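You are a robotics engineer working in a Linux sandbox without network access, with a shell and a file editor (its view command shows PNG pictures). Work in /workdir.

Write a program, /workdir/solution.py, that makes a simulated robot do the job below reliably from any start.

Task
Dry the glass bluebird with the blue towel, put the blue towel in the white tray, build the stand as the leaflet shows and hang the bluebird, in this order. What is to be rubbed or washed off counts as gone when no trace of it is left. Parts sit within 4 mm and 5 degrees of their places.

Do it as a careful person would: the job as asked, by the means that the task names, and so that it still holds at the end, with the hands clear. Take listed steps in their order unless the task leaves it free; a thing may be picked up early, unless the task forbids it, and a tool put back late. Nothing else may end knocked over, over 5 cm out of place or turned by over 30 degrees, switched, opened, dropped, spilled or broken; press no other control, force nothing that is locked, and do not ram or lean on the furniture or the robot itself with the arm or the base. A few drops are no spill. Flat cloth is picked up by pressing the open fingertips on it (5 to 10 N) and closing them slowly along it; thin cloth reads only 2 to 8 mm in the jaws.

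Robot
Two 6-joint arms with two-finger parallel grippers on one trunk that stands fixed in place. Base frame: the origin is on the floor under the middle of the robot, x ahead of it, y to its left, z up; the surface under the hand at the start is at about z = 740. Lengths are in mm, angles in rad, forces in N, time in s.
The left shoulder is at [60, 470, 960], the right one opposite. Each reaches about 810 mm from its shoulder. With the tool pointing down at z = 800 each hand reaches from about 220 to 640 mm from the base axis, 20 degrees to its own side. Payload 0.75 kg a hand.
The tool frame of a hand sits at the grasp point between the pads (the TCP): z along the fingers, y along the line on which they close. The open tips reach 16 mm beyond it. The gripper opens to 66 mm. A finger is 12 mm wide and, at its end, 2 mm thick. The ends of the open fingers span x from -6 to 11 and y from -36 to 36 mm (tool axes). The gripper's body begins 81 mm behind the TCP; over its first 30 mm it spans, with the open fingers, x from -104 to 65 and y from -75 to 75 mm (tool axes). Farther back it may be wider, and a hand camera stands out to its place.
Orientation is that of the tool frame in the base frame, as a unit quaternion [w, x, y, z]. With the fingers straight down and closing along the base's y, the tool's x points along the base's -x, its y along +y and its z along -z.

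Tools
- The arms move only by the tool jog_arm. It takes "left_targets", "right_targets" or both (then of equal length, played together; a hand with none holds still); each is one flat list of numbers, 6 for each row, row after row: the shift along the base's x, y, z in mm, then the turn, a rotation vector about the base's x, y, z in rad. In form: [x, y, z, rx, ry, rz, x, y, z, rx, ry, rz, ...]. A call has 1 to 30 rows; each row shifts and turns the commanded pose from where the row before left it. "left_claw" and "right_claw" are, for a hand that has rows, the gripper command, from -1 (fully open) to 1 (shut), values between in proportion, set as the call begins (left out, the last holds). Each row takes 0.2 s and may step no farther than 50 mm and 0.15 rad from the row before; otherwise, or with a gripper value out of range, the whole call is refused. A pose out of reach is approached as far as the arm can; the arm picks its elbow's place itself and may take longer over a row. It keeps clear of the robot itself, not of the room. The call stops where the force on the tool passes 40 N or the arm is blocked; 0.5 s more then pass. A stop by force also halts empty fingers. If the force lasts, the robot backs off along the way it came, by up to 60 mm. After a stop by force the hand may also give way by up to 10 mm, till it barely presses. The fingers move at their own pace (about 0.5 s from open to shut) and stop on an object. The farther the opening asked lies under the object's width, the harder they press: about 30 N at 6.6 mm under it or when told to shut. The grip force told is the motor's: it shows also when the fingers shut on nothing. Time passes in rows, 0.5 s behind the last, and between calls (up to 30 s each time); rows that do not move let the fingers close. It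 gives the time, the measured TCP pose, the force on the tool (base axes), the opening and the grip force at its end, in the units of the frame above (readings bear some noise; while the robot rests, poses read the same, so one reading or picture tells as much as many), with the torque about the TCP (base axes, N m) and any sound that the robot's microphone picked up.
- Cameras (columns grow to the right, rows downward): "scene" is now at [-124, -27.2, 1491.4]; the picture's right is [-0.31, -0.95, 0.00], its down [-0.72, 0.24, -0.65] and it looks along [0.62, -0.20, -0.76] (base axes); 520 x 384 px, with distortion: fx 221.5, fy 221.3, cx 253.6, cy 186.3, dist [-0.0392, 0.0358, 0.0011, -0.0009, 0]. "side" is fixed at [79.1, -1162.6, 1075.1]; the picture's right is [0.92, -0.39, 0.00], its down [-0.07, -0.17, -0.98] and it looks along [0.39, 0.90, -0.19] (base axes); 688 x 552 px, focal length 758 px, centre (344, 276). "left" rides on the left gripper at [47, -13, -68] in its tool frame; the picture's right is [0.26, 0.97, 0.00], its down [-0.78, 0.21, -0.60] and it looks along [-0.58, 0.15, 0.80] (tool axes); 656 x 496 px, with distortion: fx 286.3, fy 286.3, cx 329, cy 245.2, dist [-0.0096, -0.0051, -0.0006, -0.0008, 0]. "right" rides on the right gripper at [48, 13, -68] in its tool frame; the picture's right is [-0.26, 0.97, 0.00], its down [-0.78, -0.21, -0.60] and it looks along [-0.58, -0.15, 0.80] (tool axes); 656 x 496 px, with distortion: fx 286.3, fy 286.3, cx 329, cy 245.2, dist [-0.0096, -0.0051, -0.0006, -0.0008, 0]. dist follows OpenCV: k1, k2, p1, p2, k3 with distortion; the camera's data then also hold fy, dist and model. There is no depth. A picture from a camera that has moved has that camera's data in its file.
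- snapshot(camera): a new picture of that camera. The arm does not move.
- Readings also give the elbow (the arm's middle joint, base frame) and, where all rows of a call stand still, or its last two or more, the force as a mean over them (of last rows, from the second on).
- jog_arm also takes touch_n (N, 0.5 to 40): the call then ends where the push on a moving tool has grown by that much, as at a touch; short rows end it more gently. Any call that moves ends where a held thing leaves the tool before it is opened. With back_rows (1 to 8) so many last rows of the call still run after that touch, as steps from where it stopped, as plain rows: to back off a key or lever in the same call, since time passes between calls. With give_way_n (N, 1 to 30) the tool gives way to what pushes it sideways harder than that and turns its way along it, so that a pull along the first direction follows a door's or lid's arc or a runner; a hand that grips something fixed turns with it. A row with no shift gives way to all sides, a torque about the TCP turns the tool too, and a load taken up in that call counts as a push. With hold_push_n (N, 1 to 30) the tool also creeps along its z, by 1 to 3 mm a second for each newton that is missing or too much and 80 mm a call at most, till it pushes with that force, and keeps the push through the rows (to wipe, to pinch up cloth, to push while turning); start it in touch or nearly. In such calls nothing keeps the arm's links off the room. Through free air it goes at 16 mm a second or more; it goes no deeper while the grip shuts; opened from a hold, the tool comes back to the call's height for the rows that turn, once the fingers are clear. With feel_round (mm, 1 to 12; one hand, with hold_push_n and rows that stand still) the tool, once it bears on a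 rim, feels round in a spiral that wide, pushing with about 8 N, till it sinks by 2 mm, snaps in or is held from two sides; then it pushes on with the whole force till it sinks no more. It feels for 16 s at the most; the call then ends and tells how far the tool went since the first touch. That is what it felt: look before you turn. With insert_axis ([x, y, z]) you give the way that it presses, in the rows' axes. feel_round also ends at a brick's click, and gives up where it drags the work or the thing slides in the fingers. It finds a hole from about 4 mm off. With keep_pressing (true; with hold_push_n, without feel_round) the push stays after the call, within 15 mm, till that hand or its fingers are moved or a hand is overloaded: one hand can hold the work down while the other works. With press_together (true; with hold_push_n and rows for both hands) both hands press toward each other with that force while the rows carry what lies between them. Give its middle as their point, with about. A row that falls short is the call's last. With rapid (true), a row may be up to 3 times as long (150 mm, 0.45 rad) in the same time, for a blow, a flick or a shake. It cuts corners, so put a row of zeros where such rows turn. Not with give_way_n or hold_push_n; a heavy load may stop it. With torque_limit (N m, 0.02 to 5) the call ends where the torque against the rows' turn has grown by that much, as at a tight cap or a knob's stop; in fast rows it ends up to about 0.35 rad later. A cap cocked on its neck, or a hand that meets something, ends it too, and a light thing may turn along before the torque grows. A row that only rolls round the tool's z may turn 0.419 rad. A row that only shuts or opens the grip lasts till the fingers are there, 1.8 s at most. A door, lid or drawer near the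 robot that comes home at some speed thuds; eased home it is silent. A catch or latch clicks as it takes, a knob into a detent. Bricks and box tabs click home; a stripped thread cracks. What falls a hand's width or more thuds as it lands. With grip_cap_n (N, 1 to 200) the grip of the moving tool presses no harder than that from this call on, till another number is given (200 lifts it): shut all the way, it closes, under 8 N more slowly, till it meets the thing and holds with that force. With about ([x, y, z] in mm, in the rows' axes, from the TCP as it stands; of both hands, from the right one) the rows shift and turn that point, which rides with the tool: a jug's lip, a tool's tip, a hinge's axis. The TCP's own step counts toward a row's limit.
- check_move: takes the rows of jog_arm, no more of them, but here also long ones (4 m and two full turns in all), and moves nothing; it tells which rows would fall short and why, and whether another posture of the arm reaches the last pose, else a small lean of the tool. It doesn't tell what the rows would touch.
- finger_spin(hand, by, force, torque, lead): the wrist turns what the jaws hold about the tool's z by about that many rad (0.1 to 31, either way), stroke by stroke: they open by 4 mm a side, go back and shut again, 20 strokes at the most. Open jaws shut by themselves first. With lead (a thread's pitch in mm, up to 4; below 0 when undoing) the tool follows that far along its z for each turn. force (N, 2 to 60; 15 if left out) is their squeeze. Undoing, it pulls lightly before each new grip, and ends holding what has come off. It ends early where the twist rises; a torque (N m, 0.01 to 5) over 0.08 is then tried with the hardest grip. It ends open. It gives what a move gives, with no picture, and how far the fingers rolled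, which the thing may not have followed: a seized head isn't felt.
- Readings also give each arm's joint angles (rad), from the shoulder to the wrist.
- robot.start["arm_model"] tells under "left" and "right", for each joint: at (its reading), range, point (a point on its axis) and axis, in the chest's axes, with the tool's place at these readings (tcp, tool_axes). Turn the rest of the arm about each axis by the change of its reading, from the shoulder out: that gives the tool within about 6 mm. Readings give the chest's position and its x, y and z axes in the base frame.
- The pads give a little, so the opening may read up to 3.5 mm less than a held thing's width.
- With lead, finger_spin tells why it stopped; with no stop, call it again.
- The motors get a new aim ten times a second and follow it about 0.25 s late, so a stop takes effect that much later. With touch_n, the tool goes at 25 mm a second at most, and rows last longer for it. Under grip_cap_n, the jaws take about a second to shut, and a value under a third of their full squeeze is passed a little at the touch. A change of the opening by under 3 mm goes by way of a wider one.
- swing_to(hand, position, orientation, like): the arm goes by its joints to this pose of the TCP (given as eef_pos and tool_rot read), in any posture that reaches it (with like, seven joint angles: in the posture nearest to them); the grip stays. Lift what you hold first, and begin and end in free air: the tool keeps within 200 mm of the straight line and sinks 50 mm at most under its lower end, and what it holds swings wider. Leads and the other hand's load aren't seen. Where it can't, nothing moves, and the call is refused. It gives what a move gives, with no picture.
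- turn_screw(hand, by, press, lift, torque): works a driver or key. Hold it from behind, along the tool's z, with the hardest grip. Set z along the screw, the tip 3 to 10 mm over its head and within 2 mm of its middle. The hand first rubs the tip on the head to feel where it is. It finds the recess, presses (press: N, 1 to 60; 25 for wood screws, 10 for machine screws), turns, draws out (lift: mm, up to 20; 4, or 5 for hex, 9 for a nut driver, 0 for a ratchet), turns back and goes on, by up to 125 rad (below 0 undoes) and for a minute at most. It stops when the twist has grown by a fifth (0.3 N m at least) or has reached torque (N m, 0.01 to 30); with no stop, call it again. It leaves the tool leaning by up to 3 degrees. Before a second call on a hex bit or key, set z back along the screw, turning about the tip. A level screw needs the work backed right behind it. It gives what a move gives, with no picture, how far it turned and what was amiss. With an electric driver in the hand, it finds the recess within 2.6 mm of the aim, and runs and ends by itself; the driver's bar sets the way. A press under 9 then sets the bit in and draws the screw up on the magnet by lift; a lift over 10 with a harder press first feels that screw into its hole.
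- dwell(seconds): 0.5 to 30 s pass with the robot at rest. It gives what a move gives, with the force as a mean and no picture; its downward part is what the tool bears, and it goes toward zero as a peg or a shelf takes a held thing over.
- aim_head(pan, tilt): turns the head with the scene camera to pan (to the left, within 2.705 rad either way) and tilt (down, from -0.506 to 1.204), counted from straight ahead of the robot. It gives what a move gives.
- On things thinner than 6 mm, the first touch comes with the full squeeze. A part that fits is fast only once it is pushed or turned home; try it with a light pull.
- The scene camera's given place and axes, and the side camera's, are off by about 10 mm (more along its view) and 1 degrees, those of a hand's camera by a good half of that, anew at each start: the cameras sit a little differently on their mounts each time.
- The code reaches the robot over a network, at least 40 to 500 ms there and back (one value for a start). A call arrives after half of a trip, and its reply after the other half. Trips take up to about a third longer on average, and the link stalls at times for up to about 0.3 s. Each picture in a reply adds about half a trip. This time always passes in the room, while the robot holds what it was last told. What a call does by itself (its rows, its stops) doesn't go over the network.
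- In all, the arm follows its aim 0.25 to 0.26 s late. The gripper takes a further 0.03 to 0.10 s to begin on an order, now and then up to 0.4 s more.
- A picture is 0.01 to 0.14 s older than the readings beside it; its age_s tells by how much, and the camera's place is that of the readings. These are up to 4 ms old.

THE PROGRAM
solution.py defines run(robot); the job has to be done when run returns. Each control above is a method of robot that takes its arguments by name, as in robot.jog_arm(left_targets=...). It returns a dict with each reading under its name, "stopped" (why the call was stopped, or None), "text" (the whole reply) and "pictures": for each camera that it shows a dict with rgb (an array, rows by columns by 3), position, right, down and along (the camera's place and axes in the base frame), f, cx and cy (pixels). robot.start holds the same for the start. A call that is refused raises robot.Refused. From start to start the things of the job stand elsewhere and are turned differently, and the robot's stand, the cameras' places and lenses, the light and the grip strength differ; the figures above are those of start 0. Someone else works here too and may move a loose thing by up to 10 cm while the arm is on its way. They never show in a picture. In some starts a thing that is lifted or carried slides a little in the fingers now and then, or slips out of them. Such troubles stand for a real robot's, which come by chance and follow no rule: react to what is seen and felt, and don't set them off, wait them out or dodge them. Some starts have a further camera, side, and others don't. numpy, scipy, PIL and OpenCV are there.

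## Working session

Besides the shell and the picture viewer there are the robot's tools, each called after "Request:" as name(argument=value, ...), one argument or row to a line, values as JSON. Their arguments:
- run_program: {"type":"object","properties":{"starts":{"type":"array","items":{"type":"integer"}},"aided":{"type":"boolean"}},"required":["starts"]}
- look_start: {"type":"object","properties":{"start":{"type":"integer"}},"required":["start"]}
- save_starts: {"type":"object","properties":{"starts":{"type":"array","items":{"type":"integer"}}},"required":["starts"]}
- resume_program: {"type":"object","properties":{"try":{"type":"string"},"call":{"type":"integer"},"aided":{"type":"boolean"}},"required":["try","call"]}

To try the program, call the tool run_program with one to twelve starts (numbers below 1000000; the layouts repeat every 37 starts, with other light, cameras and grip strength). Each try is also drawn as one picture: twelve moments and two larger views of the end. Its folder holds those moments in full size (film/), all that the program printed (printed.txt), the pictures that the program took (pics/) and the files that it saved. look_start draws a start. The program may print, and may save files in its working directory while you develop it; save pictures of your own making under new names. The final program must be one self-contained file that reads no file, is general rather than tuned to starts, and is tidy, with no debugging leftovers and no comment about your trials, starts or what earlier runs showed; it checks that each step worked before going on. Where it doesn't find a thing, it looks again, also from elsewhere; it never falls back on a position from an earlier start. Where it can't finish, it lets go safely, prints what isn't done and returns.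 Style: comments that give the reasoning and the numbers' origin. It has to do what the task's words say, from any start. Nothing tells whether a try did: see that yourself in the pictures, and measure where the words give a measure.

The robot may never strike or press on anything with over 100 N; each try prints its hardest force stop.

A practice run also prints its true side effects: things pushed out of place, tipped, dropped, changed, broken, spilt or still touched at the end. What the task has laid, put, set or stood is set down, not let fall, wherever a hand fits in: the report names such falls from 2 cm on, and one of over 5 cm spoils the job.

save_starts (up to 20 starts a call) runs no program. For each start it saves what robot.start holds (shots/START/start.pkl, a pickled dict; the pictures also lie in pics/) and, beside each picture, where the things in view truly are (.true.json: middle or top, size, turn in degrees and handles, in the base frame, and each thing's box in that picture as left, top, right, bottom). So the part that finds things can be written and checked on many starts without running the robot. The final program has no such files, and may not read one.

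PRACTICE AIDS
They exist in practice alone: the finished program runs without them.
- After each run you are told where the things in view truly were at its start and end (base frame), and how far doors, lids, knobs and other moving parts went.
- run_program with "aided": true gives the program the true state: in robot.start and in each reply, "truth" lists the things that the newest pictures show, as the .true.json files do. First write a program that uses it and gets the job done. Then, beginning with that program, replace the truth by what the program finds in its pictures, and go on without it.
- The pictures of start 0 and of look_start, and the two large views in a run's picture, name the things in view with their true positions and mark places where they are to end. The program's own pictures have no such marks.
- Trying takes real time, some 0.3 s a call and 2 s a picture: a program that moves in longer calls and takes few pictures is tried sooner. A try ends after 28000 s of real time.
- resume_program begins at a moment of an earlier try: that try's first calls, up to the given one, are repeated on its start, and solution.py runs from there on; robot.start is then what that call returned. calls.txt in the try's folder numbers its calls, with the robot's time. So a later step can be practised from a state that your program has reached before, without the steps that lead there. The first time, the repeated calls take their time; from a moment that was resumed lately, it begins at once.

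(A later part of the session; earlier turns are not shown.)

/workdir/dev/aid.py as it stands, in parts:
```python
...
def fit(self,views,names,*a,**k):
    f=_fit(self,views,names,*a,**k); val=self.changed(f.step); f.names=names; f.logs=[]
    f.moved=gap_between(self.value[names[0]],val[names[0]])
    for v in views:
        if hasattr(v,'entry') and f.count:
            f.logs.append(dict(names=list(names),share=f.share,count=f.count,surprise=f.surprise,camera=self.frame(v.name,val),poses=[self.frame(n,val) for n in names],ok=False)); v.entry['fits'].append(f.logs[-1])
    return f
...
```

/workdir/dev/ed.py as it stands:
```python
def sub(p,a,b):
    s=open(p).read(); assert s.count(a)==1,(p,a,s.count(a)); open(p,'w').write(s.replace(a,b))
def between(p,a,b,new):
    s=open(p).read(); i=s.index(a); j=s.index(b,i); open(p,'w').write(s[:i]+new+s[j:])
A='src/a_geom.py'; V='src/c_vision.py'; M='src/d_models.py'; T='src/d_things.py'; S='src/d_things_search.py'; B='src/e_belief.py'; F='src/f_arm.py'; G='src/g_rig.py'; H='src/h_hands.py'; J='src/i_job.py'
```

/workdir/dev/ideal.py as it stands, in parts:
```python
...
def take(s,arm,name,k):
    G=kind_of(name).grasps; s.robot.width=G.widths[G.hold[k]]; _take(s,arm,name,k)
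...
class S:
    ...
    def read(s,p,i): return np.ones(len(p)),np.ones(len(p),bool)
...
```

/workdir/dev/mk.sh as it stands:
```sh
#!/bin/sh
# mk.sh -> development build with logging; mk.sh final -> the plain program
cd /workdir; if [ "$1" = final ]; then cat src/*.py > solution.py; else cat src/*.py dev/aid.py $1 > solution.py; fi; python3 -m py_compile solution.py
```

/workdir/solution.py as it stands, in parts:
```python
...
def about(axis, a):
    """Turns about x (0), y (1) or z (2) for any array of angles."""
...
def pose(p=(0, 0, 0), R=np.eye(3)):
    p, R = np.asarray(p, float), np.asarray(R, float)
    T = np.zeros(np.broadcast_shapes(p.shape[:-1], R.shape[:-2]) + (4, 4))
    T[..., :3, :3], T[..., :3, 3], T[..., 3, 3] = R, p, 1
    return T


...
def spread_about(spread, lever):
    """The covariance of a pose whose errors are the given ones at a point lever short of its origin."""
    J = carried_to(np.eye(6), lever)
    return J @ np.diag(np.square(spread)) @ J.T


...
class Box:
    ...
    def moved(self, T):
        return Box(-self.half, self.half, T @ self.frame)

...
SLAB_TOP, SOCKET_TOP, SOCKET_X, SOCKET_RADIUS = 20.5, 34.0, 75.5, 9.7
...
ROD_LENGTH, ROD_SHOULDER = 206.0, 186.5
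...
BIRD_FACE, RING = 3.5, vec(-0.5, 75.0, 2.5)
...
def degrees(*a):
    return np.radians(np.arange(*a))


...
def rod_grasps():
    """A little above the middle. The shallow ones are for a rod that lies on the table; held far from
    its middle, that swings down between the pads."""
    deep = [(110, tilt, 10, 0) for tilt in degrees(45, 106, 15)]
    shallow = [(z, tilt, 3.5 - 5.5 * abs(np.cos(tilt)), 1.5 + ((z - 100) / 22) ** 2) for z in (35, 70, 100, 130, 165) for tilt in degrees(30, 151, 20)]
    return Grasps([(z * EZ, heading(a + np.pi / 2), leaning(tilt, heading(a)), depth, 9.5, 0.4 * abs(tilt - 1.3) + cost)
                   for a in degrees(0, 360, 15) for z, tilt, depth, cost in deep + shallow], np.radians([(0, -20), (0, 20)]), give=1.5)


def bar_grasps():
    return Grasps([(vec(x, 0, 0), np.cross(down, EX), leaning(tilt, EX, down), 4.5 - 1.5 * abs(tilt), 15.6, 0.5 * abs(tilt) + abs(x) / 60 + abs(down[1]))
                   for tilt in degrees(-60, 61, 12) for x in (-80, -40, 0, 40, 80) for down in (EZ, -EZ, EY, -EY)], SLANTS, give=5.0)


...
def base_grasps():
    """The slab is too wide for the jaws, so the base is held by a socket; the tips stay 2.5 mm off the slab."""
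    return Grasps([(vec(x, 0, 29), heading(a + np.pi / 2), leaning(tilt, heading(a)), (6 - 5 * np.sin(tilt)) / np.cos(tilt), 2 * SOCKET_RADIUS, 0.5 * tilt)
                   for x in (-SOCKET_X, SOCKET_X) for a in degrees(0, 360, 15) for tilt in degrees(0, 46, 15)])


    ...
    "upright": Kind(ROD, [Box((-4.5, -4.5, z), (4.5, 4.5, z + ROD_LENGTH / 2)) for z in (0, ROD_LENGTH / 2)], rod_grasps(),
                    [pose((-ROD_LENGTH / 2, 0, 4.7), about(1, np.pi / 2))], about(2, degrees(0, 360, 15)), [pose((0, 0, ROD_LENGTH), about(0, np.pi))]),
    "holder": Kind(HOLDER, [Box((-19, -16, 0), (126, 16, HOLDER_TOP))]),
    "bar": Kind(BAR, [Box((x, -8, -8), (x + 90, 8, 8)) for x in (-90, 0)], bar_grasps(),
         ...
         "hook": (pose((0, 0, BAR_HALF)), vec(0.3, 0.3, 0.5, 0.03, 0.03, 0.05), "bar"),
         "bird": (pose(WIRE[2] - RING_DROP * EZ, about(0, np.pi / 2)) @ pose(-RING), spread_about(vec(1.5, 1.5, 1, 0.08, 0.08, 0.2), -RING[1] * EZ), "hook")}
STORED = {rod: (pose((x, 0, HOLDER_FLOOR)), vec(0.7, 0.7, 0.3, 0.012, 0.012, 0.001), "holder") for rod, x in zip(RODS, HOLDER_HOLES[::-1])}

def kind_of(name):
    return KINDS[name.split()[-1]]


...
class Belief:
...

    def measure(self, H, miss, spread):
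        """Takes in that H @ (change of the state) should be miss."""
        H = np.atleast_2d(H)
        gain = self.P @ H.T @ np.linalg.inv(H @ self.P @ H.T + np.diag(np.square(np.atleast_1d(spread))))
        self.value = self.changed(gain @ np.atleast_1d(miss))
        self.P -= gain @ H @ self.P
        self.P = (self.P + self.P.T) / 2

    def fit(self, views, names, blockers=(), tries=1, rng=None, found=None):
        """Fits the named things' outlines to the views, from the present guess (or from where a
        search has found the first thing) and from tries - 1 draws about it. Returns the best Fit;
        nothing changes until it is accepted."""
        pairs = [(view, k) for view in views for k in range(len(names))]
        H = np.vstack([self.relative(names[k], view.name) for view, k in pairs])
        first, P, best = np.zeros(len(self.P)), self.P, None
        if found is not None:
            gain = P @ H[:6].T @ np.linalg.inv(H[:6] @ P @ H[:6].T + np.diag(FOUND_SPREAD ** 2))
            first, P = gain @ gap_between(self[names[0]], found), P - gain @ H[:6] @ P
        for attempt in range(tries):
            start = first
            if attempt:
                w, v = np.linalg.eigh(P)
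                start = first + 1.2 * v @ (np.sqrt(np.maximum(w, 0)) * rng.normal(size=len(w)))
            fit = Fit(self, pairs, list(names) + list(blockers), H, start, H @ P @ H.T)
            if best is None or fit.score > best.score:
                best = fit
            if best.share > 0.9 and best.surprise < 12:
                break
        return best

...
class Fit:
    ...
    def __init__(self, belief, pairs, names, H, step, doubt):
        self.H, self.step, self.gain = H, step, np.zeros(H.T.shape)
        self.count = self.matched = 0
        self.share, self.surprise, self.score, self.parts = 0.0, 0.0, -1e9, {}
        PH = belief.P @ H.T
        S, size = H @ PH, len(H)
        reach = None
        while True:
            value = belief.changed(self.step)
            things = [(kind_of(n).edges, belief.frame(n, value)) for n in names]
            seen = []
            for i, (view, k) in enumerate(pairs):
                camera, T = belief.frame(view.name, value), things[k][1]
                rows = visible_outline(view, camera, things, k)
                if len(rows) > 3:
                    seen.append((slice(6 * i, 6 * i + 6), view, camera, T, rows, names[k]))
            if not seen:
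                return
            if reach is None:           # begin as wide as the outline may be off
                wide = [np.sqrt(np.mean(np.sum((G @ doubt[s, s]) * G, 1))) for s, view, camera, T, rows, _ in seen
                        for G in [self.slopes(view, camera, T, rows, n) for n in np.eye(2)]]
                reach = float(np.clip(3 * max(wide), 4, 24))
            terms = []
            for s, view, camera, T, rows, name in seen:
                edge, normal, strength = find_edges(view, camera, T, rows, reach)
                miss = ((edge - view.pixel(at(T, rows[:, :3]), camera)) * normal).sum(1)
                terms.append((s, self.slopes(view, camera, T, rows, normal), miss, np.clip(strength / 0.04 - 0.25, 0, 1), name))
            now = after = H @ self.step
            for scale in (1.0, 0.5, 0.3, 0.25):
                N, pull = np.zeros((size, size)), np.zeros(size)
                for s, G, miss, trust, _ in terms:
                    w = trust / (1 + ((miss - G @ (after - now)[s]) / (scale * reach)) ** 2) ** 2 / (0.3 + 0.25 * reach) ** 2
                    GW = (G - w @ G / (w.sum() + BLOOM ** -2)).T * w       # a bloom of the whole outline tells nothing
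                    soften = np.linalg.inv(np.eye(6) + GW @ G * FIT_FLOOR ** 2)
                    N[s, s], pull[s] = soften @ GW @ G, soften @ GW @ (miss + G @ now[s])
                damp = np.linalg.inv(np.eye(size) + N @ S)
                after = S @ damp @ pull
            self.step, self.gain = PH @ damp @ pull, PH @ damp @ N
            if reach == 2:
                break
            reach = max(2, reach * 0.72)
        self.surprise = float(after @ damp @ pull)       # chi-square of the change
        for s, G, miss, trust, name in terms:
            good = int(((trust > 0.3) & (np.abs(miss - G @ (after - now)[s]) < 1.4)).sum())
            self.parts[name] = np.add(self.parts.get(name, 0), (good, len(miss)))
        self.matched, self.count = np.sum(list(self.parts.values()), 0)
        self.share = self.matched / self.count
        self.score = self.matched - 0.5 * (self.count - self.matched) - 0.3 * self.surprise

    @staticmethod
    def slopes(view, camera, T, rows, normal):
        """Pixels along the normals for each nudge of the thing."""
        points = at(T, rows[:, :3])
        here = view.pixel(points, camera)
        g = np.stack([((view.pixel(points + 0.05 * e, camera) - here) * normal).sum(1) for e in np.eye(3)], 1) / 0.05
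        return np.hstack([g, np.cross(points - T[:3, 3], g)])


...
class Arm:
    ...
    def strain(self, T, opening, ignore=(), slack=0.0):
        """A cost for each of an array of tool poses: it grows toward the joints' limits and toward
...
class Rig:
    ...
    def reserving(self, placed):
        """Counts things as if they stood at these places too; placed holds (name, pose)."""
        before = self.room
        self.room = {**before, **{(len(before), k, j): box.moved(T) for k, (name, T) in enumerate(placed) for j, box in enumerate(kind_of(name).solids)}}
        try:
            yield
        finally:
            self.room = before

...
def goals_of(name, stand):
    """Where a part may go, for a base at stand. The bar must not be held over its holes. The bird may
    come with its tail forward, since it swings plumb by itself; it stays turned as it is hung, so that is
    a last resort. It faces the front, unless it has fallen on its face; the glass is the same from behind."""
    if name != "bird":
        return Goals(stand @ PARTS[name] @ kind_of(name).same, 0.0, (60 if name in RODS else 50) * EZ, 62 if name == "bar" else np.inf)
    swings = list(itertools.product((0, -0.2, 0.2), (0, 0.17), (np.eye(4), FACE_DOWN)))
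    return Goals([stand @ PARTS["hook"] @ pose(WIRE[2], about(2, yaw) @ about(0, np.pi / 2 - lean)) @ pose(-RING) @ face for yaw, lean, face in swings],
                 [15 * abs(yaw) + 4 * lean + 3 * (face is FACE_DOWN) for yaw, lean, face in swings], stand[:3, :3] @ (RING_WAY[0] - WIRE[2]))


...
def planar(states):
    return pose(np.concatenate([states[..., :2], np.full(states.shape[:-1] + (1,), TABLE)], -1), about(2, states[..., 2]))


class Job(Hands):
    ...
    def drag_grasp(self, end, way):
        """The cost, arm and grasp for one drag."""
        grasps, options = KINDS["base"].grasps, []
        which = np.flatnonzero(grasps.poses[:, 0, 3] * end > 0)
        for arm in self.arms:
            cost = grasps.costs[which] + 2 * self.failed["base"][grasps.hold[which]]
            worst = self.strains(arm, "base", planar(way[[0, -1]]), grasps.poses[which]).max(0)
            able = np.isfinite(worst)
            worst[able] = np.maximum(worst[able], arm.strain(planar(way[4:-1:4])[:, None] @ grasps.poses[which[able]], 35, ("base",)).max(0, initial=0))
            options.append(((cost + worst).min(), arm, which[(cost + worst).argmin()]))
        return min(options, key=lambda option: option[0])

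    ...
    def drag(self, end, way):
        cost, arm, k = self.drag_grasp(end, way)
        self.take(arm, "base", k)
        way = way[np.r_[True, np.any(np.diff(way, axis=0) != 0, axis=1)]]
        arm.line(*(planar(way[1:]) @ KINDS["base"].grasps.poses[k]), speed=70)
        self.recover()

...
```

```bash
cd /workdir; cp -r src dev/src_032; cat > /tmp/e.py <<'EOF'
exec(open('dev/ed.py').read())
between(B,"    def measure(self, H, miss, spread):","    def fit(self, views","")
sub(B,"""        self.count = self.matched = 0
        self.share, self.surprise, self.score, self.parts = 0.0, 0.0, -1e9, {}
""","""        self.count, self.share, self.surprise, self.score = 0, 0.0, 0.0, -1e9
""")
sub(B,"view, camera, T, rows, names[k]))","view, camera, T, rows))")
sub(B,"for s, view, camera, T, rows, _ in seen","for s, view, camera, T, rows in seen")
sub(B,"for s, view, camera, T, rows, name in seen:","for s, view, camera, T, rows in seen:")
sub(B,"np.clip(strength / 0.04 - 0.25, 0, 1), name))","np.clip(strength / 0.04 - 0.25, 0, 1)))")
sub(B,"for s, G, miss, trust, _ in terms:","for s, G, miss, trust in terms:")
between(B,"        for s, G, miss, trust, name in terms:","\n    @staticmethod","""        matched = sum(int(((trust > 0.3) & (np.abs(miss - G @ (after - now)[s]) < 1.4)).sum()) for s, G, miss, trust in terms)
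        self.count = sum(len(miss) for _, _, miss, _ in terms)
        self.share = matched / self.count
        self.score = matched - 0.5 * (self.count - matched) - 0.3 * self.surprise
""")
sub(J,"        cost, arm, k = self.drag_grasp(end, way)\n        self.take(","        _, arm, k = self.drag_grasp(end, way)\n        self.take(")
sub(T,"1.5 + ((z - 100) / 22) ** 2) for z in (35","1.5 + ((z - 100) / 22) ** 2)\n               for z in (35")
sub(T,"4.5 - 1.5 * abs(tilt), 15.6, 0.5 * abs(tilt)","4.5 - 1.5 * abs(tilt), 15.6,\n                    0.5 * abs(tilt)")
sub(T,"(6 - 5 * np.sin(tilt)) / np.cos(tilt), 2 * SOCKET_RADIUS, 0.5 * tilt)","(6 - 5 * np.sin(tilt)) / np.cos(tilt),\n                    2 * SOCKET_RADIUS, 0.5 * tilt)")
sub(T,"about(2, degrees(0, 360, 15)), [pose((0, 0, ROD_LENGTH)","about(2, degrees(0, 360, 15)),\n                    [pose((0, 0, ROD_LENGTH)")
sub(T,"@ pose(-RING), spread_about(","@ pose(-RING),\n                  spread_about(")
sub(G,"""        self.room = {**before, **{(len(before), k, j): box.moved(T) for k, (name, T) in enumerate(placed) for j, box in enumerate(kind_of(name).solids)}}
""","""        self.room = before | {(len(before), k, j): box.moved(T)
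                              for k, (name, T) in enumerate(placed) for j, box in enumerate(kind_of(name).solids)}
""")
sub(J,"@ pose(-RING) @ face for yaw, lean, face in swings],","@ pose(-RING) @ face\n                  for yaw, lean, face in swings],")
sub(J,"""            worst[able] = np.maximum(worst[able], arm.strain(planar(way[4:-1:4])[:, None] @ grasps.poses[which[able]], 35, ("base",)).max(0, initial=0))
""","""            on_way = arm.strain(planar(way[4:-1:4])[:, None] @ grasps.poses[which[able]], 35, ("base",))
            worst[able] = np.maximum(worst[able], on_way.max(0, initial=0))
""")
EOF
python3 /tmp/e.py; grep -n "\.count\b\|\.matched\|\.parts\|self.room" src/*.py dev/aid.py dev/ideal.py; awk 'length>150 {print FILENAME": "FNR": "length}' src/*.py; sh dev/mk.sh final; python3 -m pyflakes solution.py 2>&1 | head; diff -r src dev/src_032 | head -120
```

```text
src/e_belief.py:154:        self.count, self.share, self.surprise, self.score = 0, 0.0, 0.0, -1e9
src/e_belief.py:194:        self.count = sum(len(miss) for _, _, miss, _ in terms)
src/e_belief.py:195:        self.share = matched / self.count
src/e_belief.py:196:        self.score = matched - 0.5 * (self.count - matched) - 0.3 * self.surprise
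src/f_arm.py:247:        tight, places = self.room(ends) - 1.5, forward(self.side, ends)[0][:, :3, 3]
src/f_arm.py:253:            return self.room(q) > np.minimum(margin, (tight + 0.15 * far).min(1))
src/g_rig.py:39:        self.room, self.lost, self.strayed, self.kept, self.cloth = dict(ROOM), set(), set(), 0, None
src/g_rig.py:69:        boxes = [box for name, box in self.room.items() if name not in ignore]
src/g_rig.py:70:        if "unseen" not in self.room:       # other people's things lie to the right of the job's, and a leaflet stands behind them
src/g_rig.py:83:        before = self.room
src/g_rig.py:84:        self.room = before | {(len(before), k, j): box.moved(T)
src/g_rig.py:89:            self.room = before
src/g_rig.py:165:        good = bool(fit.count >= 12 and fit.share > share and fit.surprise < 40)
src/g_rig.py:192:            if best is None or fit.score - handicap * fit.count > best[0]:
src/g_rig.py:193:                best = fit.score - handicap * fit.count, fit, self.belief.state()
src/g_rig.py:195:        if best[1].count < count or not self.trusted(best[1], share):
src/g_rig.py:362:        self.room.update(UNSEEN)
src/g_rig.py:388:        self.room = dict(ROOM)
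src/h_hands.py:214:        if not self.trusted(fit) and fit.count > 30 and fit.share < 0.3:
src/h_hands.py:305:                options.append((fit.score - handicap * fit.count, fit, belief.state()))
dev/aid.py:19:        if hasattr(v,'entry') and f.count:
dev/aid.py:20:            f.logs.append(dict(names=list(names),share=f.share,count=f.count,surprise=f.surprise,camera=self.frame(v.name,val),poses=[self.frame(n,val) for n in names],ok=False)); v.entry['fits'].append(f.logs[-1])
dev/aid.py:27:    if f.count: note('fit' if ok else 'NOFIT',f.names[0],'%.2f/%d/%.0f'%(f.share,f.count,f.surprise),'d%.1f/%.1f'%(norm(f.moved[:3]),57*norm(f.moved[3:])))
python3.13: No module named pyflakes
diff -r src/d_things.py dev/src_032/d_things.py
61,62c61
<     shallow = [(z, tilt, 3.5 - 5.5 * abs(np.cos(tilt)), 1.5 + ((z - 100) / 22) ** 2)
<                for z in (35, 70, 100, 130, 165) for tilt in degrees(30, 151, 20)]
---
>     shallow = [(z, tilt, 3.5 - 5.5 * abs(np.cos(tilt)), 1.5 + ((z - 100) / 22) ** 2) for z in (35, 70, 100, 130, 165) for tilt in degrees(30, 151, 20)]
68,69c67
<     return Grasps([(vec(x, 0, 0), np.cross(down, EX), leaning(tilt, EX, down), 4.5 - 1.5 * abs(tilt), 15.6,
<                     0.5 * abs(tilt) + abs(x) / 60 + abs(down[1]))
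---
>     return Grasps([(vec(x, 0, 0), np.cross(down, EX), leaning(tilt, EX, down), 4.5 - 1.5 * abs(tilt), 15.6, 0.5 * abs(tilt) + abs(x) / 60 + abs(down[1]))
101,102c99
<     return Grasps([(vec(x, 0, 29), heading(a + np.pi / 2), leaning(tilt, heading(a)), (6 - 5 * np.sin(tilt)) / np.cos(tilt),
<                     2 * SOCKET_RADIUS, 0.5 * tilt)
---
>     return Grasps([(vec(x, 0, 29), heading(a + np.pi / 2), leaning(tilt, heading(a)), (6 - 5 * np.sin(tilt)) / np.cos(tilt), 2 * SOCKET_RADIUS, 0.5 * tilt)
175,176c172
<                     [pose((-ROD_LENGTH / 2, 0, 4.7), about(1, np.pi / 2))], about(2, degrees(0, 360, 15)),
<                     [pose((0, 0, ROD_LENGTH), about(0, np.pi))]),
---
>                     [pose((-ROD_LENGTH / 2, 0, 4.7), about(1, np.pi / 2))], about(2, degrees(0, 360, 15)), [pose((0, 0, ROD_LENGTH), about(0, np.pi))]),
205,206c201
<          "bird": (pose(WIRE[2] - RING_DROP * EZ, about(0, np.pi / 2)) @ pose(-RING),
<                   spread_about(vec(1.5, 1.5, 1, 0.08, 0.08, 0.2), -RING[1] * EZ), "hook")}
---
>          "bird": (pose(WIRE[2] - RING_DROP * EZ, about(0, np.pi / 2)) @ pose(-RING), spread_about(vec(1.5, 1.5, 1, 0.08, 0.08, 0.2), -RING[1] * EZ), "hook")}
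diff -r src/e_belief.py dev/src_032/e_belief.py
114a115,122
>     def measure(self, H, miss, spread):
>         """Takes in that H @ (change of the state) should be miss."""
>         H = np.atleast_2d(H)
>         gain = self.P @ H.T @ np.linalg.inv(H @ self.P @ H.T + np.diag(np.square(np.atleast_1d(spread))))
>         self.value = self.changed(gain @ np.atleast_1d(miss))
>         self.P -= gain @ H @ self.P
>         self.P = (self.P + self.P.T) / 2
> 
154c162,163
<         self.count, self.share, self.surprise, self.score = 0, 0.0, 0.0, -1e9
---
>         self.count = self.matched = 0
>         self.share, self.surprise, self.score, self.parts = 0.0, 0.0, -1e9, {}
166c175
<                     seen.append((slice(6 * i, 6 * i + 6), view, camera, T, rows))
---
>                     seen.append((slice(6 * i, 6 * i + 6), view, camera, T, rows, names[k]))
170c179
<                 wide = [np.sqrt(np.mean(np.sum((G @ doubt[s, s]) * G, 1))) for s, view, camera, T, rows in seen
---
>                 wide = [np.sqrt(np.mean(np.sum((G @ doubt[s, s]) * G, 1))) for s, view, camera, T, rows, _ in seen
174c183
<             for s, view, camera, T, rows in seen:
---
>             for s, view, camera, T, rows, name in seen:
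177c186
<                 terms.append((s, self.slopes(view, camera, T, rows, normal), miss, np.clip(strength / 0.04 - 0.25, 0, 1)))
---
>                 terms.append((s, self.slopes(view, camera, T, rows, normal), miss, np.clip(strength / 0.04 - 0.25, 0, 1), name))
181c190
<                 for s, G, miss, trust in terms:
---
>                 for s, G, miss, trust, _ in terms:
193,196c202,207
<         matched = sum(int(((trust > 0.3) & (np.abs(miss - G @ (after - now)[s]) < 1.4)).sum()) for s, G, miss, trust in terms)
<         self.count = sum(len(miss) for _, _, miss, _ in terms)
<         self.share = matched / self.count
<         self.score = matched - 0.5 * (self.count - matched) - 0.3 * self.surprise
---
>         for s, G, miss, trust, name in terms:
>             good = int(((trust > 0.3) & (np.abs(miss - G @ (after - now)[s]) < 1.4)).sum())
>             self.parts[name] = np.add(self.parts.get(name, 0), (good, len(miss)))
>         self.matched, self.count = np.sum(list(self.parts.values()), 0)
>         self.share = self.matched / self.count
>         self.score = self.matched - 0.5 * (self.count - self.matched) - 0.3 * self.surprise
diff -r src/g_rig.py dev/src_032/g_rig.py
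84,85c84
<         self.room = before | {(len(before), k, j): box.moved(T)
<                               for k, (name, T) in enumerate(placed) for j, box in enumerate(kind_of(name).solids)}
---
>         self.room = {**before, **{(len(before), k, j): box.moved(T) for k, (name, T) in enumerate(placed) for j, box in enumerate(kind_of(name).solids)}}
diff -r src/i_job.py dev/src_032/i_job.py
24,25c24
<     return Goals([stand @ PARTS["hook"] @ pose(WIRE[2], about(2, yaw) @ about(0, np.pi / 2 - lean)) @ pose(-RING) @ face
<                   for yaw, lean, face in swings],
---
>     return Goals([stand @ PARTS["hook"] @ pose(WIRE[2], about(2, yaw) @ about(0, np.pi / 2 - lean)) @ pose(-RING) @ face for yaw, lean, face in swings],
158,159c157
<             on_way = arm.strain(planar(way[4:-1:4])[:, None] @ grasps.poses[which[able]], 35, ("base",))
<             worst[able] = np.maximum(worst[able], on_way.max(0, initial=0))
---
>             worst[able] = np.maximum(worst[able], arm.strain(planar(way[4:-1:4])[:, None] @ grasps.poses[which[able]], 35, ("base",)).max(0, initial=0))
226c224
<         _, arm, k = self.drag_grasp(end, way)
---
>         cost, arm, k = self.drag_grasp(end, way)
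```

```bash
cd /workdir; cat > /tmp/chk.py <<'EOF'
import ast,builtins,symtable,re
src=open('solution.py').read()
top=symtable.symtable(src,'s','exec')
g={s.get_name() for s in top.get_symbols() if s.is_assigned() or s.is_imported() or s.is_namespace()}
def walk(t):
    for s in t.get_symbols():
        if s.is_global() and s.is_referenced() and s.get_name() not in g and not hasattr(builtins,s.get_name()): print('undefined',t.get_name(),s.get_name())
    for c in t.get_children(): walk(c)
walk(top)
tree=ast.parse(src)
for n in ast.walk(tree):
    if isinstance(n,(ast.FunctionDef,ast.ClassDef)) and not n.name.startswith('__') and len(re.findall(r'\b'+n.name+r'\b',src))<2: print('unused',n.name)
for n in g:
    if len(re.findall(r'\b'+re.escape(n)+r'\b',src))<2: print('unused global',n)
EOF
python3 /tmp/chk.py; grep -n "open(\|truth\|imwrite\|\.save\|pickle\|np.load" solution.py; grep -n "print(" solution.py; sleep 500; cat /tmp/i1.txt | cut -c1-200 | tail -30; cat /tmp/i2.txt | cut -c1-200| tail -30
```

```text
2335:                print("Backing off:", trouble)
2448:        print("Some panes of the bluebird still glint after three rounds of wiping.")
2748:                print("Trouble:", trouble)
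2759:                print("Withdrawing:", trouble)
2771:            print("Not done: %s (%s)." % ("; ".join(title for title, *_ in steps[k:]), reason))
== layout 0
   clock 660 cpu 57 takes Ltowel Rtowel Rbase Rbase Rbase Rfirst Rsecond Rbar Rhook Rhook Lbird stand (530,-51;-98)
== layout 2
   clock 564 cpu 31 takes Ltowel Rtowel Rbase Rfirst Rsecond Rbar Rhook Rhook Lbird stand (382,-93;167)
== layout 4
   clock 504 cpu 22 takes Ltowel Rtowel Rfirst Rsecond Rbar Rhook Lbird stand (479,20;-89)
== layout 6
   clock 597 cpu 107 takes Ltowel Rtowel Rbase Lbase Rfirst Rsecond Rbar Rhook Lbird stand (405,-34;159)
== layout 8
   clock 522 cpu 30 takes Ltowel Rtowel Lbase Rfirst Rsecond Rbar Rhook Lbird stand (405,-64;172)
== layout 10
   clock 626 cpu 56 takes Ltowel Rtowel Rbase Lbase Rfirst Rsecond Rhook Rbar Rhook Lbird stand (401,-9;-180)
== layout 12
   clock 471 cpu 24 takes Ltowel Rtowel Rfirst Rsecond Rbar Rhook Lbird stand (471,-8;-90)
== layout 14
   clock 536 cpu 38 takes Ltowel Rtowel Rbase Rfirst Rsecond Rbar Rhook Lbird stand (411,-109;-130)
== layout 16
   clock 572 cpu 34 takes Ltowel Rtowel Lbase Rfirst Rsecond Lbar Rhook Lbird stand (420,26;160)
== layout 18
   clock 664 cpu 50 takes Ltowel Rtowel Rbase Rfirst Rsecond Rhook Rbar Rhook Rhook Lbird stand (416,26;-155)
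== layout 20
   clock 548 cpu 36 takes Ltowel Rtowel Lbase Rfirst Rsecond Rhook Rbar Rhook Lbird stand (393,-83;-176)
== layout 22
   clock 548 cpu 40 takes Ltowel Rtowel Lbase Rfirst Rsecond Rbar Rhook Lbird stand (387,-51;167)
== layout 24
== layout 1
   clock 567 cpu 35 takes Ltowel Rtowel Lbase Rfirst Rsecond Rbar Rhook Rhook Lbird stand (409,8;169)
== layout 3
   clock 565 cpu 36 takes Ltowel Rtowel Rbar Lbase Rfirst Rsecond Rbar Rhook Lbird stand (387,-53;174)
== layout 5
   clock 545 cpu 43 takes Ltowel Rtowel Rbase Rfirst Rsecond Rbar Rhook Lbird stand (407,49;-157)
== layout 7
   clock 569 cpu 49 takes Ltowel Rtowel Rbase Rfirst Rsecond Rbar Rhook Rhook Lbird stand (485,-63;-106)
== layout 9
   clock 547 cpu 27 takes Ltowel Rtowel Rfirst Rsecond Rhook Rbar Rhook Lbird stand (528,39;-104)
== layout 11
   clock 555 cpu 32 takes Ltowel Rtowel Rfirst Rsecond Rbar Rhook Lhook Lbird stand (479,89;-99)
== layout 13
   clock 572 cpu 53 takes Ltowel Rtowel Rbase Rfirst Rsecond Rbar Rhook Lbird stand (409,37;-158)
== layout 15
   clock 595 cpu 74 takes Ltowel Rtowel Rbase Rbase Rfirst Rsecond Rbar Rhook Lbird stand (437,-180;176)
== layout 17
   clock 530 cpu 32 takes Ltowel Rtowel Rbase Rfirst Rsecond Rbar Rhook Lbird stand (392,-132;178)
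== layout 19
   clock 569 cpu 37 takes Ltowel Rtowel Lbase Rfirst Rsecond Rhook Rbar Lhook Lbird stand (462,23;-97)
== layout 21
   clock 553 cpu 36 takes Ltowel Rtowel Rfirst Rsecond Rbar Rhook Rhook Lbird stand (537,-38;-93)
== layout 23
   clock 625 cpu 69 takes Ltowel Ltowel Lbase Lbase Lbase Rfirst Rsecond Rbar Lhook Lbird stand (362,151;-84)
== layout 25
   clock 546 cpu 33 takes Ltowel Rtowel Lbase Rfirst Rsecond Rbar Rhook Lbird stand (409,-22;155)
== layout 27
```

```bash
cd /workdir; sleep 270; tail -14 /tmp/i1.txt | cut -c1-200; tail -10 /tmp/i2.txt | cut -c1-200; grep -c "clock" /tmp/i1.txt /tmp/i2.txt; grep -i "trouble\|not done\|traceback" /tmp/i1.txt /tmp/i2.txt; ps aux | grep ideal | wc -l; sh dev/mk.sh final; wc -l solution.py; md5sum solution.py
```

```text
== layout 24
   clock 604 cpu 37 takes Ltowel Rtowel Rbase Rfirst Rsecond Rhook Rbar Rhook Lbird stand (383,-68;-160)
== layout 26
   clock 579 cpu 33 takes Ltowel Rtowel Lbase Rfirst Rsecond Rhook Rbar Rhook Lbird stand (401,-34;177)
== layout 28
   clock 574 cpu 33 takes Ltowel Rtowel Rbase Rfirst Rsecond Rbar Rhook Lbird stand (545,-12;-99)
== layout 30
   clock 556 cpu 40 takes Ltowel Rtowel Rbase Rfirst Rsecond Rhook Rbar Rhook Lbird stand (373,-59;147)
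== layout 32
   clock 587 cpu 47 takes Ltowel Rtowel Rbase Lbase Rfirst Rsecond Rbar Rhook Lbird stand (393,-44;179)
== layout 34
   clock 547 cpu 74 takes Ltowel Rtowel Rbase Rfirst Rsecond Rbar Rhook Lbird stand (402,-147;-177)
== layout 36
   clock 524 cpu 45 takes Ltowel Rtowel Rbase Rfirst Rsecond Rbar Rhook Lbird stand (431,-185;-174)
== layout 27
   clock 525 cpu 36 takes Ltowel Rtowel Rbase Rfirst Rsecond Rbar Rhook Lbird stand (496,-38;-111)
== layout 29
   clock 519 cpu 36 takes Ltowel Rtowel Rbase Rfirst Rsecond Rbar Rhook Lbird stand (487,-0;-98)
== layout 31
   clock 609 cpu 57 takes Ltowel Rtowel Rbase Lbase Rfirst Rsecond Rhook Rbar Rhook Lbird stand (418,-25;180)
== layout 33
   clock 537 cpu 41 takes Ltowel Rtowel Rfirst Rsecond Rhook Rbar Lhook Lbird stand (494,-6;-89)
== layout 35
   clock 532 cpu 32 takes Ltowel Rtowel Rbase Rfirst Rsecond Rbar Rhook Lbird stand (396,-142;178)
/tmp/i1.txt:19
/tmp/i2.txt:18
1
2773 solution.py
0d98efb7f6c312c78f1422d8754227fa  solution.py
```

Request:
run_program(
  starts=[291,292,293,294,295,296,297,298,299,300,301,302],
  aided=false,
)

```text
start 291: the program ran to its end; ended at 1257 s after 511 calls; force stops 0; side effects: none; picture: runs/033_start291/film.png
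truly, at the start (base frame, mm): blue towel middle [383.0, 50.0, 748.0], its own corners [[316.0, 131.0, 746.0], [316.0, -32.0, 750.0], [455.0, -20.0, 748.0], [455.0, 121.0, 755.0]], 83% lying open; glass bluebird middle [491.0, 220.0, 787.0], turned -90.0 degrees; dish top [373.0, -201.0, 744.0], turned -91.0 degrees; slate stand base middle [553.0, 20.0, 757.0], turned 66.0 degrees; brass upright middle [595.0, -180.0, 847.0], turned -90.0 degrees; brass upright middle [595.0, -230.0, 847.0], turned -90.0 degrees; oak cross bar middle [656.0, -411.0, 748.0], turned 1.0 degrees; brass hook middle [530.0, -155.0, 746.0], turned 160.0 degrees; mailer left front ear middle [345.0, -778.0, 741.0], turned to -0.0 degrees (shut 90.0, open 0.0); mailer left inner wall middle [440.0, -683.0, 741.0], turned to 0.0 degrees (shut 90.0, open 0.0); mailer left wall top middle [440.0, -723.0, 741.0], turned to 0.0 degrees (shut 90.0, open 0.0); mailer left outer wall middle [440.0, -764.0, 741.0], turned to -0.0 degrees (shut 90.0, open 0.0); heart case middle [375.0, -555.0, 748.0], turned -90.0 degrees; wax pot middle [470.0, -555.0, 748.0], turned -90.0 degrees; mailer front wall middle [344.0, -900.0, 741.0], turned to -0.0 degrees (shut 90.0, open 0.0); mailer left back ear middle [535.0, -778.0, 741.0], turned to 0.0 degrees (shut 90.0, open 0.0)
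truly, at the end (base frame, mm): blue towel middle [372.0, -211.0, 757.0], its own corners [[348.0, -193.0, 799.0], [342.0, -217.0, 781.0], [416.0, -204.0, 778.0], [379.0, -163.0, 761.0]], 20% lying open; glass bluebird middle [396.0, -5.0, 867.0], turned 171.0 degrees; dish top [373.0, -201.0, 744.0], turned -91.0 degrees; slate stand base middle [388.0, -37.0, 757.0], turned 171.0 degrees; brass upright middle [314.0, -25.0, 847.0], turned -54.0 degrees; brass upright middle [462.0, -47.0, 847.0], turned -142.0 degrees; oak cross bar middle [388.0, -35.0, 938.0], turned 172.0 degrees; brass hook middle [391.0, -17.0, 943.0], turned 172.0 degrees; heart case middle [375.0, -555.0, 748.0], turned -90.0 degrees; wax pot middle [470.0, -555.0, 748.0], turned -90.0 degrees; mailer left inner wall middle [440.0, -683.0, 741.0], turned to 0.0 degrees (shut 90.0, open 0.0); mailer left wall top middle [440.0, -723.0, 741.0], turned to 0.0 degrees (shut 90.0, open 0.0); mailer left front ear middle [345.0, -778.0, 741.0], turned to -0.0 degrees (shut 90.0, open 0.0); mailer left outer wall middle [440.0, -764.0, 741.0], turned to -0.0 degrees (shut 90.0, open 0.0); buffer middle [560.0, -555.0, 748.0], turned -90.0 degrees; mailer left back ear middle [535.0, -778.0, 741.0], turned to 0.0 degrees (shut 90.0, open 0.0)
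truly, parts that move: mailer left front ear turns from 90 (shut) to 0 (open) degrees: -0 at the start, -0 to -0 on the way, -0 at the end; mailer left inner wall turns from 90 (shut) to 0 (open) degrees: 0 at the start, 0 to 0 on the way, 0 at the end; mailer left wall top turns from 90 (shut) to 0 (open) degrees: 0 at the start, 0 to 0 on the way, 0 at the end; mailer left outer wall turns from 90 (shut) to 0 (open) degrees: -0 at the start, -0 to -0 on the way, -0 at the end; mailer front wall turns from 90 (shut) to 0 (open) degrees: -0 at the start, -0 to -0 on the way, -0 at the end; mailer left back ear turns from 90 (shut) to 0 (open) degrees: 0 at the start, 0 to 0 on the way, 0 at the end; mailer left lid wing turns from 90 (shut) to 0 (open) degrees: 0 at the start, 0 to 0 on the way, 0 at the end
Trouble: the right arm was stopped: stopped in row 1 (right hand): the held thing left the tool; the commanded pose is now the measured one
Trouble: the right arm was stopped: stopped in row 1 (right hand): the held thing left the tool; the commanded pose is now the measured one
Trouble: the base is not where it was
Trouble: the bar slipped out of the right hand

start 292: the program ran to its end; ended at 978 s after 473 calls; force stops 1, the hardest at 40 N; side effects: none; picture: runs/033_start292/film.png
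truly, at the start (base frame, mm): blue towel middle [333.0, 0.0, 748.0], its own corners [[266.0, 81.0, 746.0], [266.0, -82.0, 750.0], [405.0, -70.0, 748.0], [405.0, 71.0, 755.0]], 83% lying open; glass bluebird middle [441.0, 170.0, 787.0], turned -90.0 degrees; dish top [342.0, -247.0, 744.0], turned -85.0 degrees; slate stand base middle [494.0, -6.0, 757.0], turned -89.0 degrees; brass upright middle [545.0, -230.0, 847.0], turned -90.0 degrees; brass upright middle [545.0, -280.0, 847.0], turned -90.0 degrees; oak cross bar middle [487.0, -268.0, 748.0], turned -88.0 degrees; brass hook middle [485.0, -264.0, 761.0], turned -6.0 degrees; mailer left inner wall middle [390.0, -733.0, 741.0], turned to 0.0 degrees (shut 90.0, open 0.0); mailer left wall top middle [390.0, -773.0, 741.0], turned to 0.0 degrees (shut 90.0, open 0.0); heart case middle [325.0, -605.0, 748.0], turned -90.0 degrees; mailer left front ear middle [295.0, -828.0, 741.0], turned to -0.0 degrees (shut 90.0, open 0.0); mailer left outer wall middle [390.0, -814.0, 741.0], turned to -0.0 degrees (shut 90.0, open 0.0); wax pot middle [420.0, -605.0, 748.0], turned -90.0 degrees; mailer left back ear middle [485.0, -828.0, 741.0], turned to 0.0 degrees (shut 90.0, open 0.0); buffer middle [510.0, -605.0, 748.0], turned -90.0 degrees
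truly, at the end (base frame, mm): blue towel middle [338.0, -247.0, 763.0], its own corners [[386.0, -197.0, 765.0], [344.0, -204.0, 775.0], [305.0, -311.0, 764.0], [370.0, -284.0, 745.0]], 24% lying open; glass bluebird middle [462.0, -3.0, 867.0], turned -91.0 degrees; dish top [342.0, -247.0, 744.0], turned -85.0 degrees; slate stand base middle [494.0, -5.0, 757.0], turned -89.0 degrees; brass upright middle [495.0, -81.0, 847.0], turned -75.0 degrees; brass upright middle [492.0, 69.0, 847.0], turned -74.0 degrees; oak cross bar middle [493.0, -5.0, 938.0], turned 91.0 degrees; brass hook middle [474.0, -6.0, 943.0], turned -89.0 degrees; heart case middle [325.0, -605.0, 748.0], turned -90.0 degrees; wax pot middle [420.0, -605.0, 748.0], turned -90.0 degrees; mailer left inner wall middle [390.0, -733.0, 741.0], turned to 0.0 degrees (shut 90.0, open 0.0); buffer middle [510.0, -605.0, 748.0], turned -90.0 degrees; mailer left wall top middle [390.0, -773.0, 741.0], turned to 0.0 degrees (shut 90.0, open 0.0); mailer left front ear middle [295.0, -828.0, 741.0], turned to -0.0 degrees (shut 90.0, open 0.0); mailer left outer wall middle [390.0, -814.0, 741.0], turned to -0.0 degrees (shut 90.0, open 0.0); white tray middle [342.0, -247.0, 752.0], turned -85.0 degrees
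truly, parts that move: mailer left inner wall turns from 90 (shut) to 0 (open) degrees: 0 at the start, 0 to 0 on the way, 0 at the end; mailer left wall top turns from 90 (shut) to 0 (open) degrees: 0 at the start, 0 to 0 on the way, 0 at the end; mailer left front ear turns from 90 (shut) to 0 (open) degrees: -0 at the start, -0 to -0 on the way, -0 at the end; mailer left outer wall turns from 90 (shut) to 0 (open) degrees: -0 at the start, -0 to -0 on the way, -0 at the end; mailer left back ear turns from 90 (shut) to 0 (open) degrees: 0 at the start, 0 to 0 on the way, 0 at the end; mailer left lid wing turns from 90 (shut) to 0 (open) degrees: 0 at the start, 0 to 0 on the way, 0 at the end; light switch rocker turns from -7 (shut) to 7 (open) degrees: 7 at the start, 7 to 7 on the way, 7 at the end
Trouble: the right arm was stopped: stopped in row 1 (right hand): the held thing left the tool; the commanded pose is now the measured one
Trouble: the towel is not where it was
Trouble: the hook did not sit in the jaws as it should
Trouble: the right arm was stopped: stopped in row 5 (right hand): the force on the tool passed its limit at 40 N (the readings are from after the stop); the commanded pose is now the measured one

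start 293: the program ran to its end; ended at 792 s after 361 calls; force stops 0; side effects: none; picture: runs/033_start293/film.png
truly, at the start (base frame, mm): blue towel middle [383.0, -50.0, 748.0], its own corners [[316.0, 31.0, 746.0], [316.0, -132.0, 750.0], [455.0, -120.0, 748.0], [455.0, 21.0, 755.0]], 83% lying open; glass bluebird middle [491.0, 120.0, 787.0], turned -90.0 degrees; dish top [387.0, -342.0, 744.0], turned -86.0 degrees; slate stand base middle [562.0, -83.0, 757.0], turned 74.0 degrees; brass upright middle [595.0, -280.0, 847.0], turned -90.0 degrees; brass upright middle [595.0, -330.0, 847.0], turned -90.0 degrees; oak cross bar middle [729.0, -426.0, 748.0], turned 8.0 degrees; brass hook middle [526.0, -293.0, 746.0], turned 162.0 degrees; heart case middle [375.0, -655.0, 748.0], turned -90.0 degrees; mailer left front ear middle [345.0, -878.0, 741.0], turned to -0.0 degrees (shut 90.0, open 0.0); mailer left inner wall middle [440.0, -783.0, 741.0], turned to 0.0 degrees (shut 90.0, open 0.0); mailer left wall top middle [440.0, -823.0, 741.0], turned to 0.0 degrees (shut 90.0, open 0.0); wax pot middle [470.0, -655.0, 748.0], turned -90.0 degrees; mailer left outer wall middle [440.0, -864.0, 741.0], turned to -0.0 degrees (shut 90.0, open 0.0); mailer front wall middle [344.0, -1000.0, 741.0], turned to -0.0 degrees (shut 90.0, open 0.0); buffer middle [560.0, -655.0, 748.0], turned -90.0 degrees
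truly, at the end (base frame, mm): blue towel middle [392.0, -361.0, 759.0], its own corners [[447.0, -411.0, 774.0], [441.0, -292.0, 755.0], [310.0, -336.0, 760.0], [346.0, -421.0, 757.0]], 49% lying open; glass bluebird middle [416.0, -114.0, 867.0], turned 170.0 degrees; dish top [387.0, -342.0, 744.0], turned -86.0 degrees; slate stand base middle [409.0, -147.0, 757.0], turned 170.0 degrees; brass upright middle [335.0, -134.0, 847.0], turned -53.0 degrees; brass upright middle [483.0, -158.0, 847.0], turned -158.0 degrees; oak cross bar middle [409.0, -145.0, 938.0], turned -9.0 degrees; brass hook middle [412.0, -126.0, 943.0], turned 171.0 degrees; heart case middle [375.0, -655.0, 748.0], turned -90.0 degrees; wax pot middle [470.0, -655.0, 748.0], turned -90.0 degrees; white tray middle [387.0, -342.0, 752.0], turned -86.0 degrees; mailer left inner wall middle [440.0, -783.0, 741.0], turned to 0.0 degrees (shut 90.0, open 0.0); buffer middle [560.0, -655.0, 748.0], turned -90.0 degrees; mailer left wall top middle [440.0, -823.0, 741.0], turned to 0.0 degrees (shut 90.0, open 0.0); mailer left front ear middle [345.0, -878.0, 741.0], turned to -0.0 degrees (shut 90.0, open 0.0)
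truly, parts that move: mailer left front ear turns from 90 (shut) to 0 (open) degrees: -0 at the start, -0 to -0 on the way, -0 at the end; mailer left inner wall turns from 90 (shut) to 0 (open) degrees: 0 at the start, 0 to 0 on the way, 0 at the end; mailer left wall top turns from 90 (shut) to 0 (open) degrees: 0 at the start, 0 to 0 on the way, 0 at the end; mailer left outer wall turns from 90 (shut) to 0 (open) degrees: -0 at the start, -0 to -0 on the way, -0 at the end; mailer front wall turns from 90 (shut) to 0 (open) degrees: -0 at the start, -0 to -0 on the way, -0 at the end; light switch rocker turns from -7 (shut) to 7 (open) degrees: 7 at the start, 7 to 7 on the way, 7 at the end; mailer left lid wing turns from 90 (shut) to 0 (open) degrees: 0 at the start, 0 to 0 on the way, 0 at the end

start 294: the program ran to its end; ended at 722 s after 359 calls; force stops 0; side effects: none; picture: runs/033_start294/film.png
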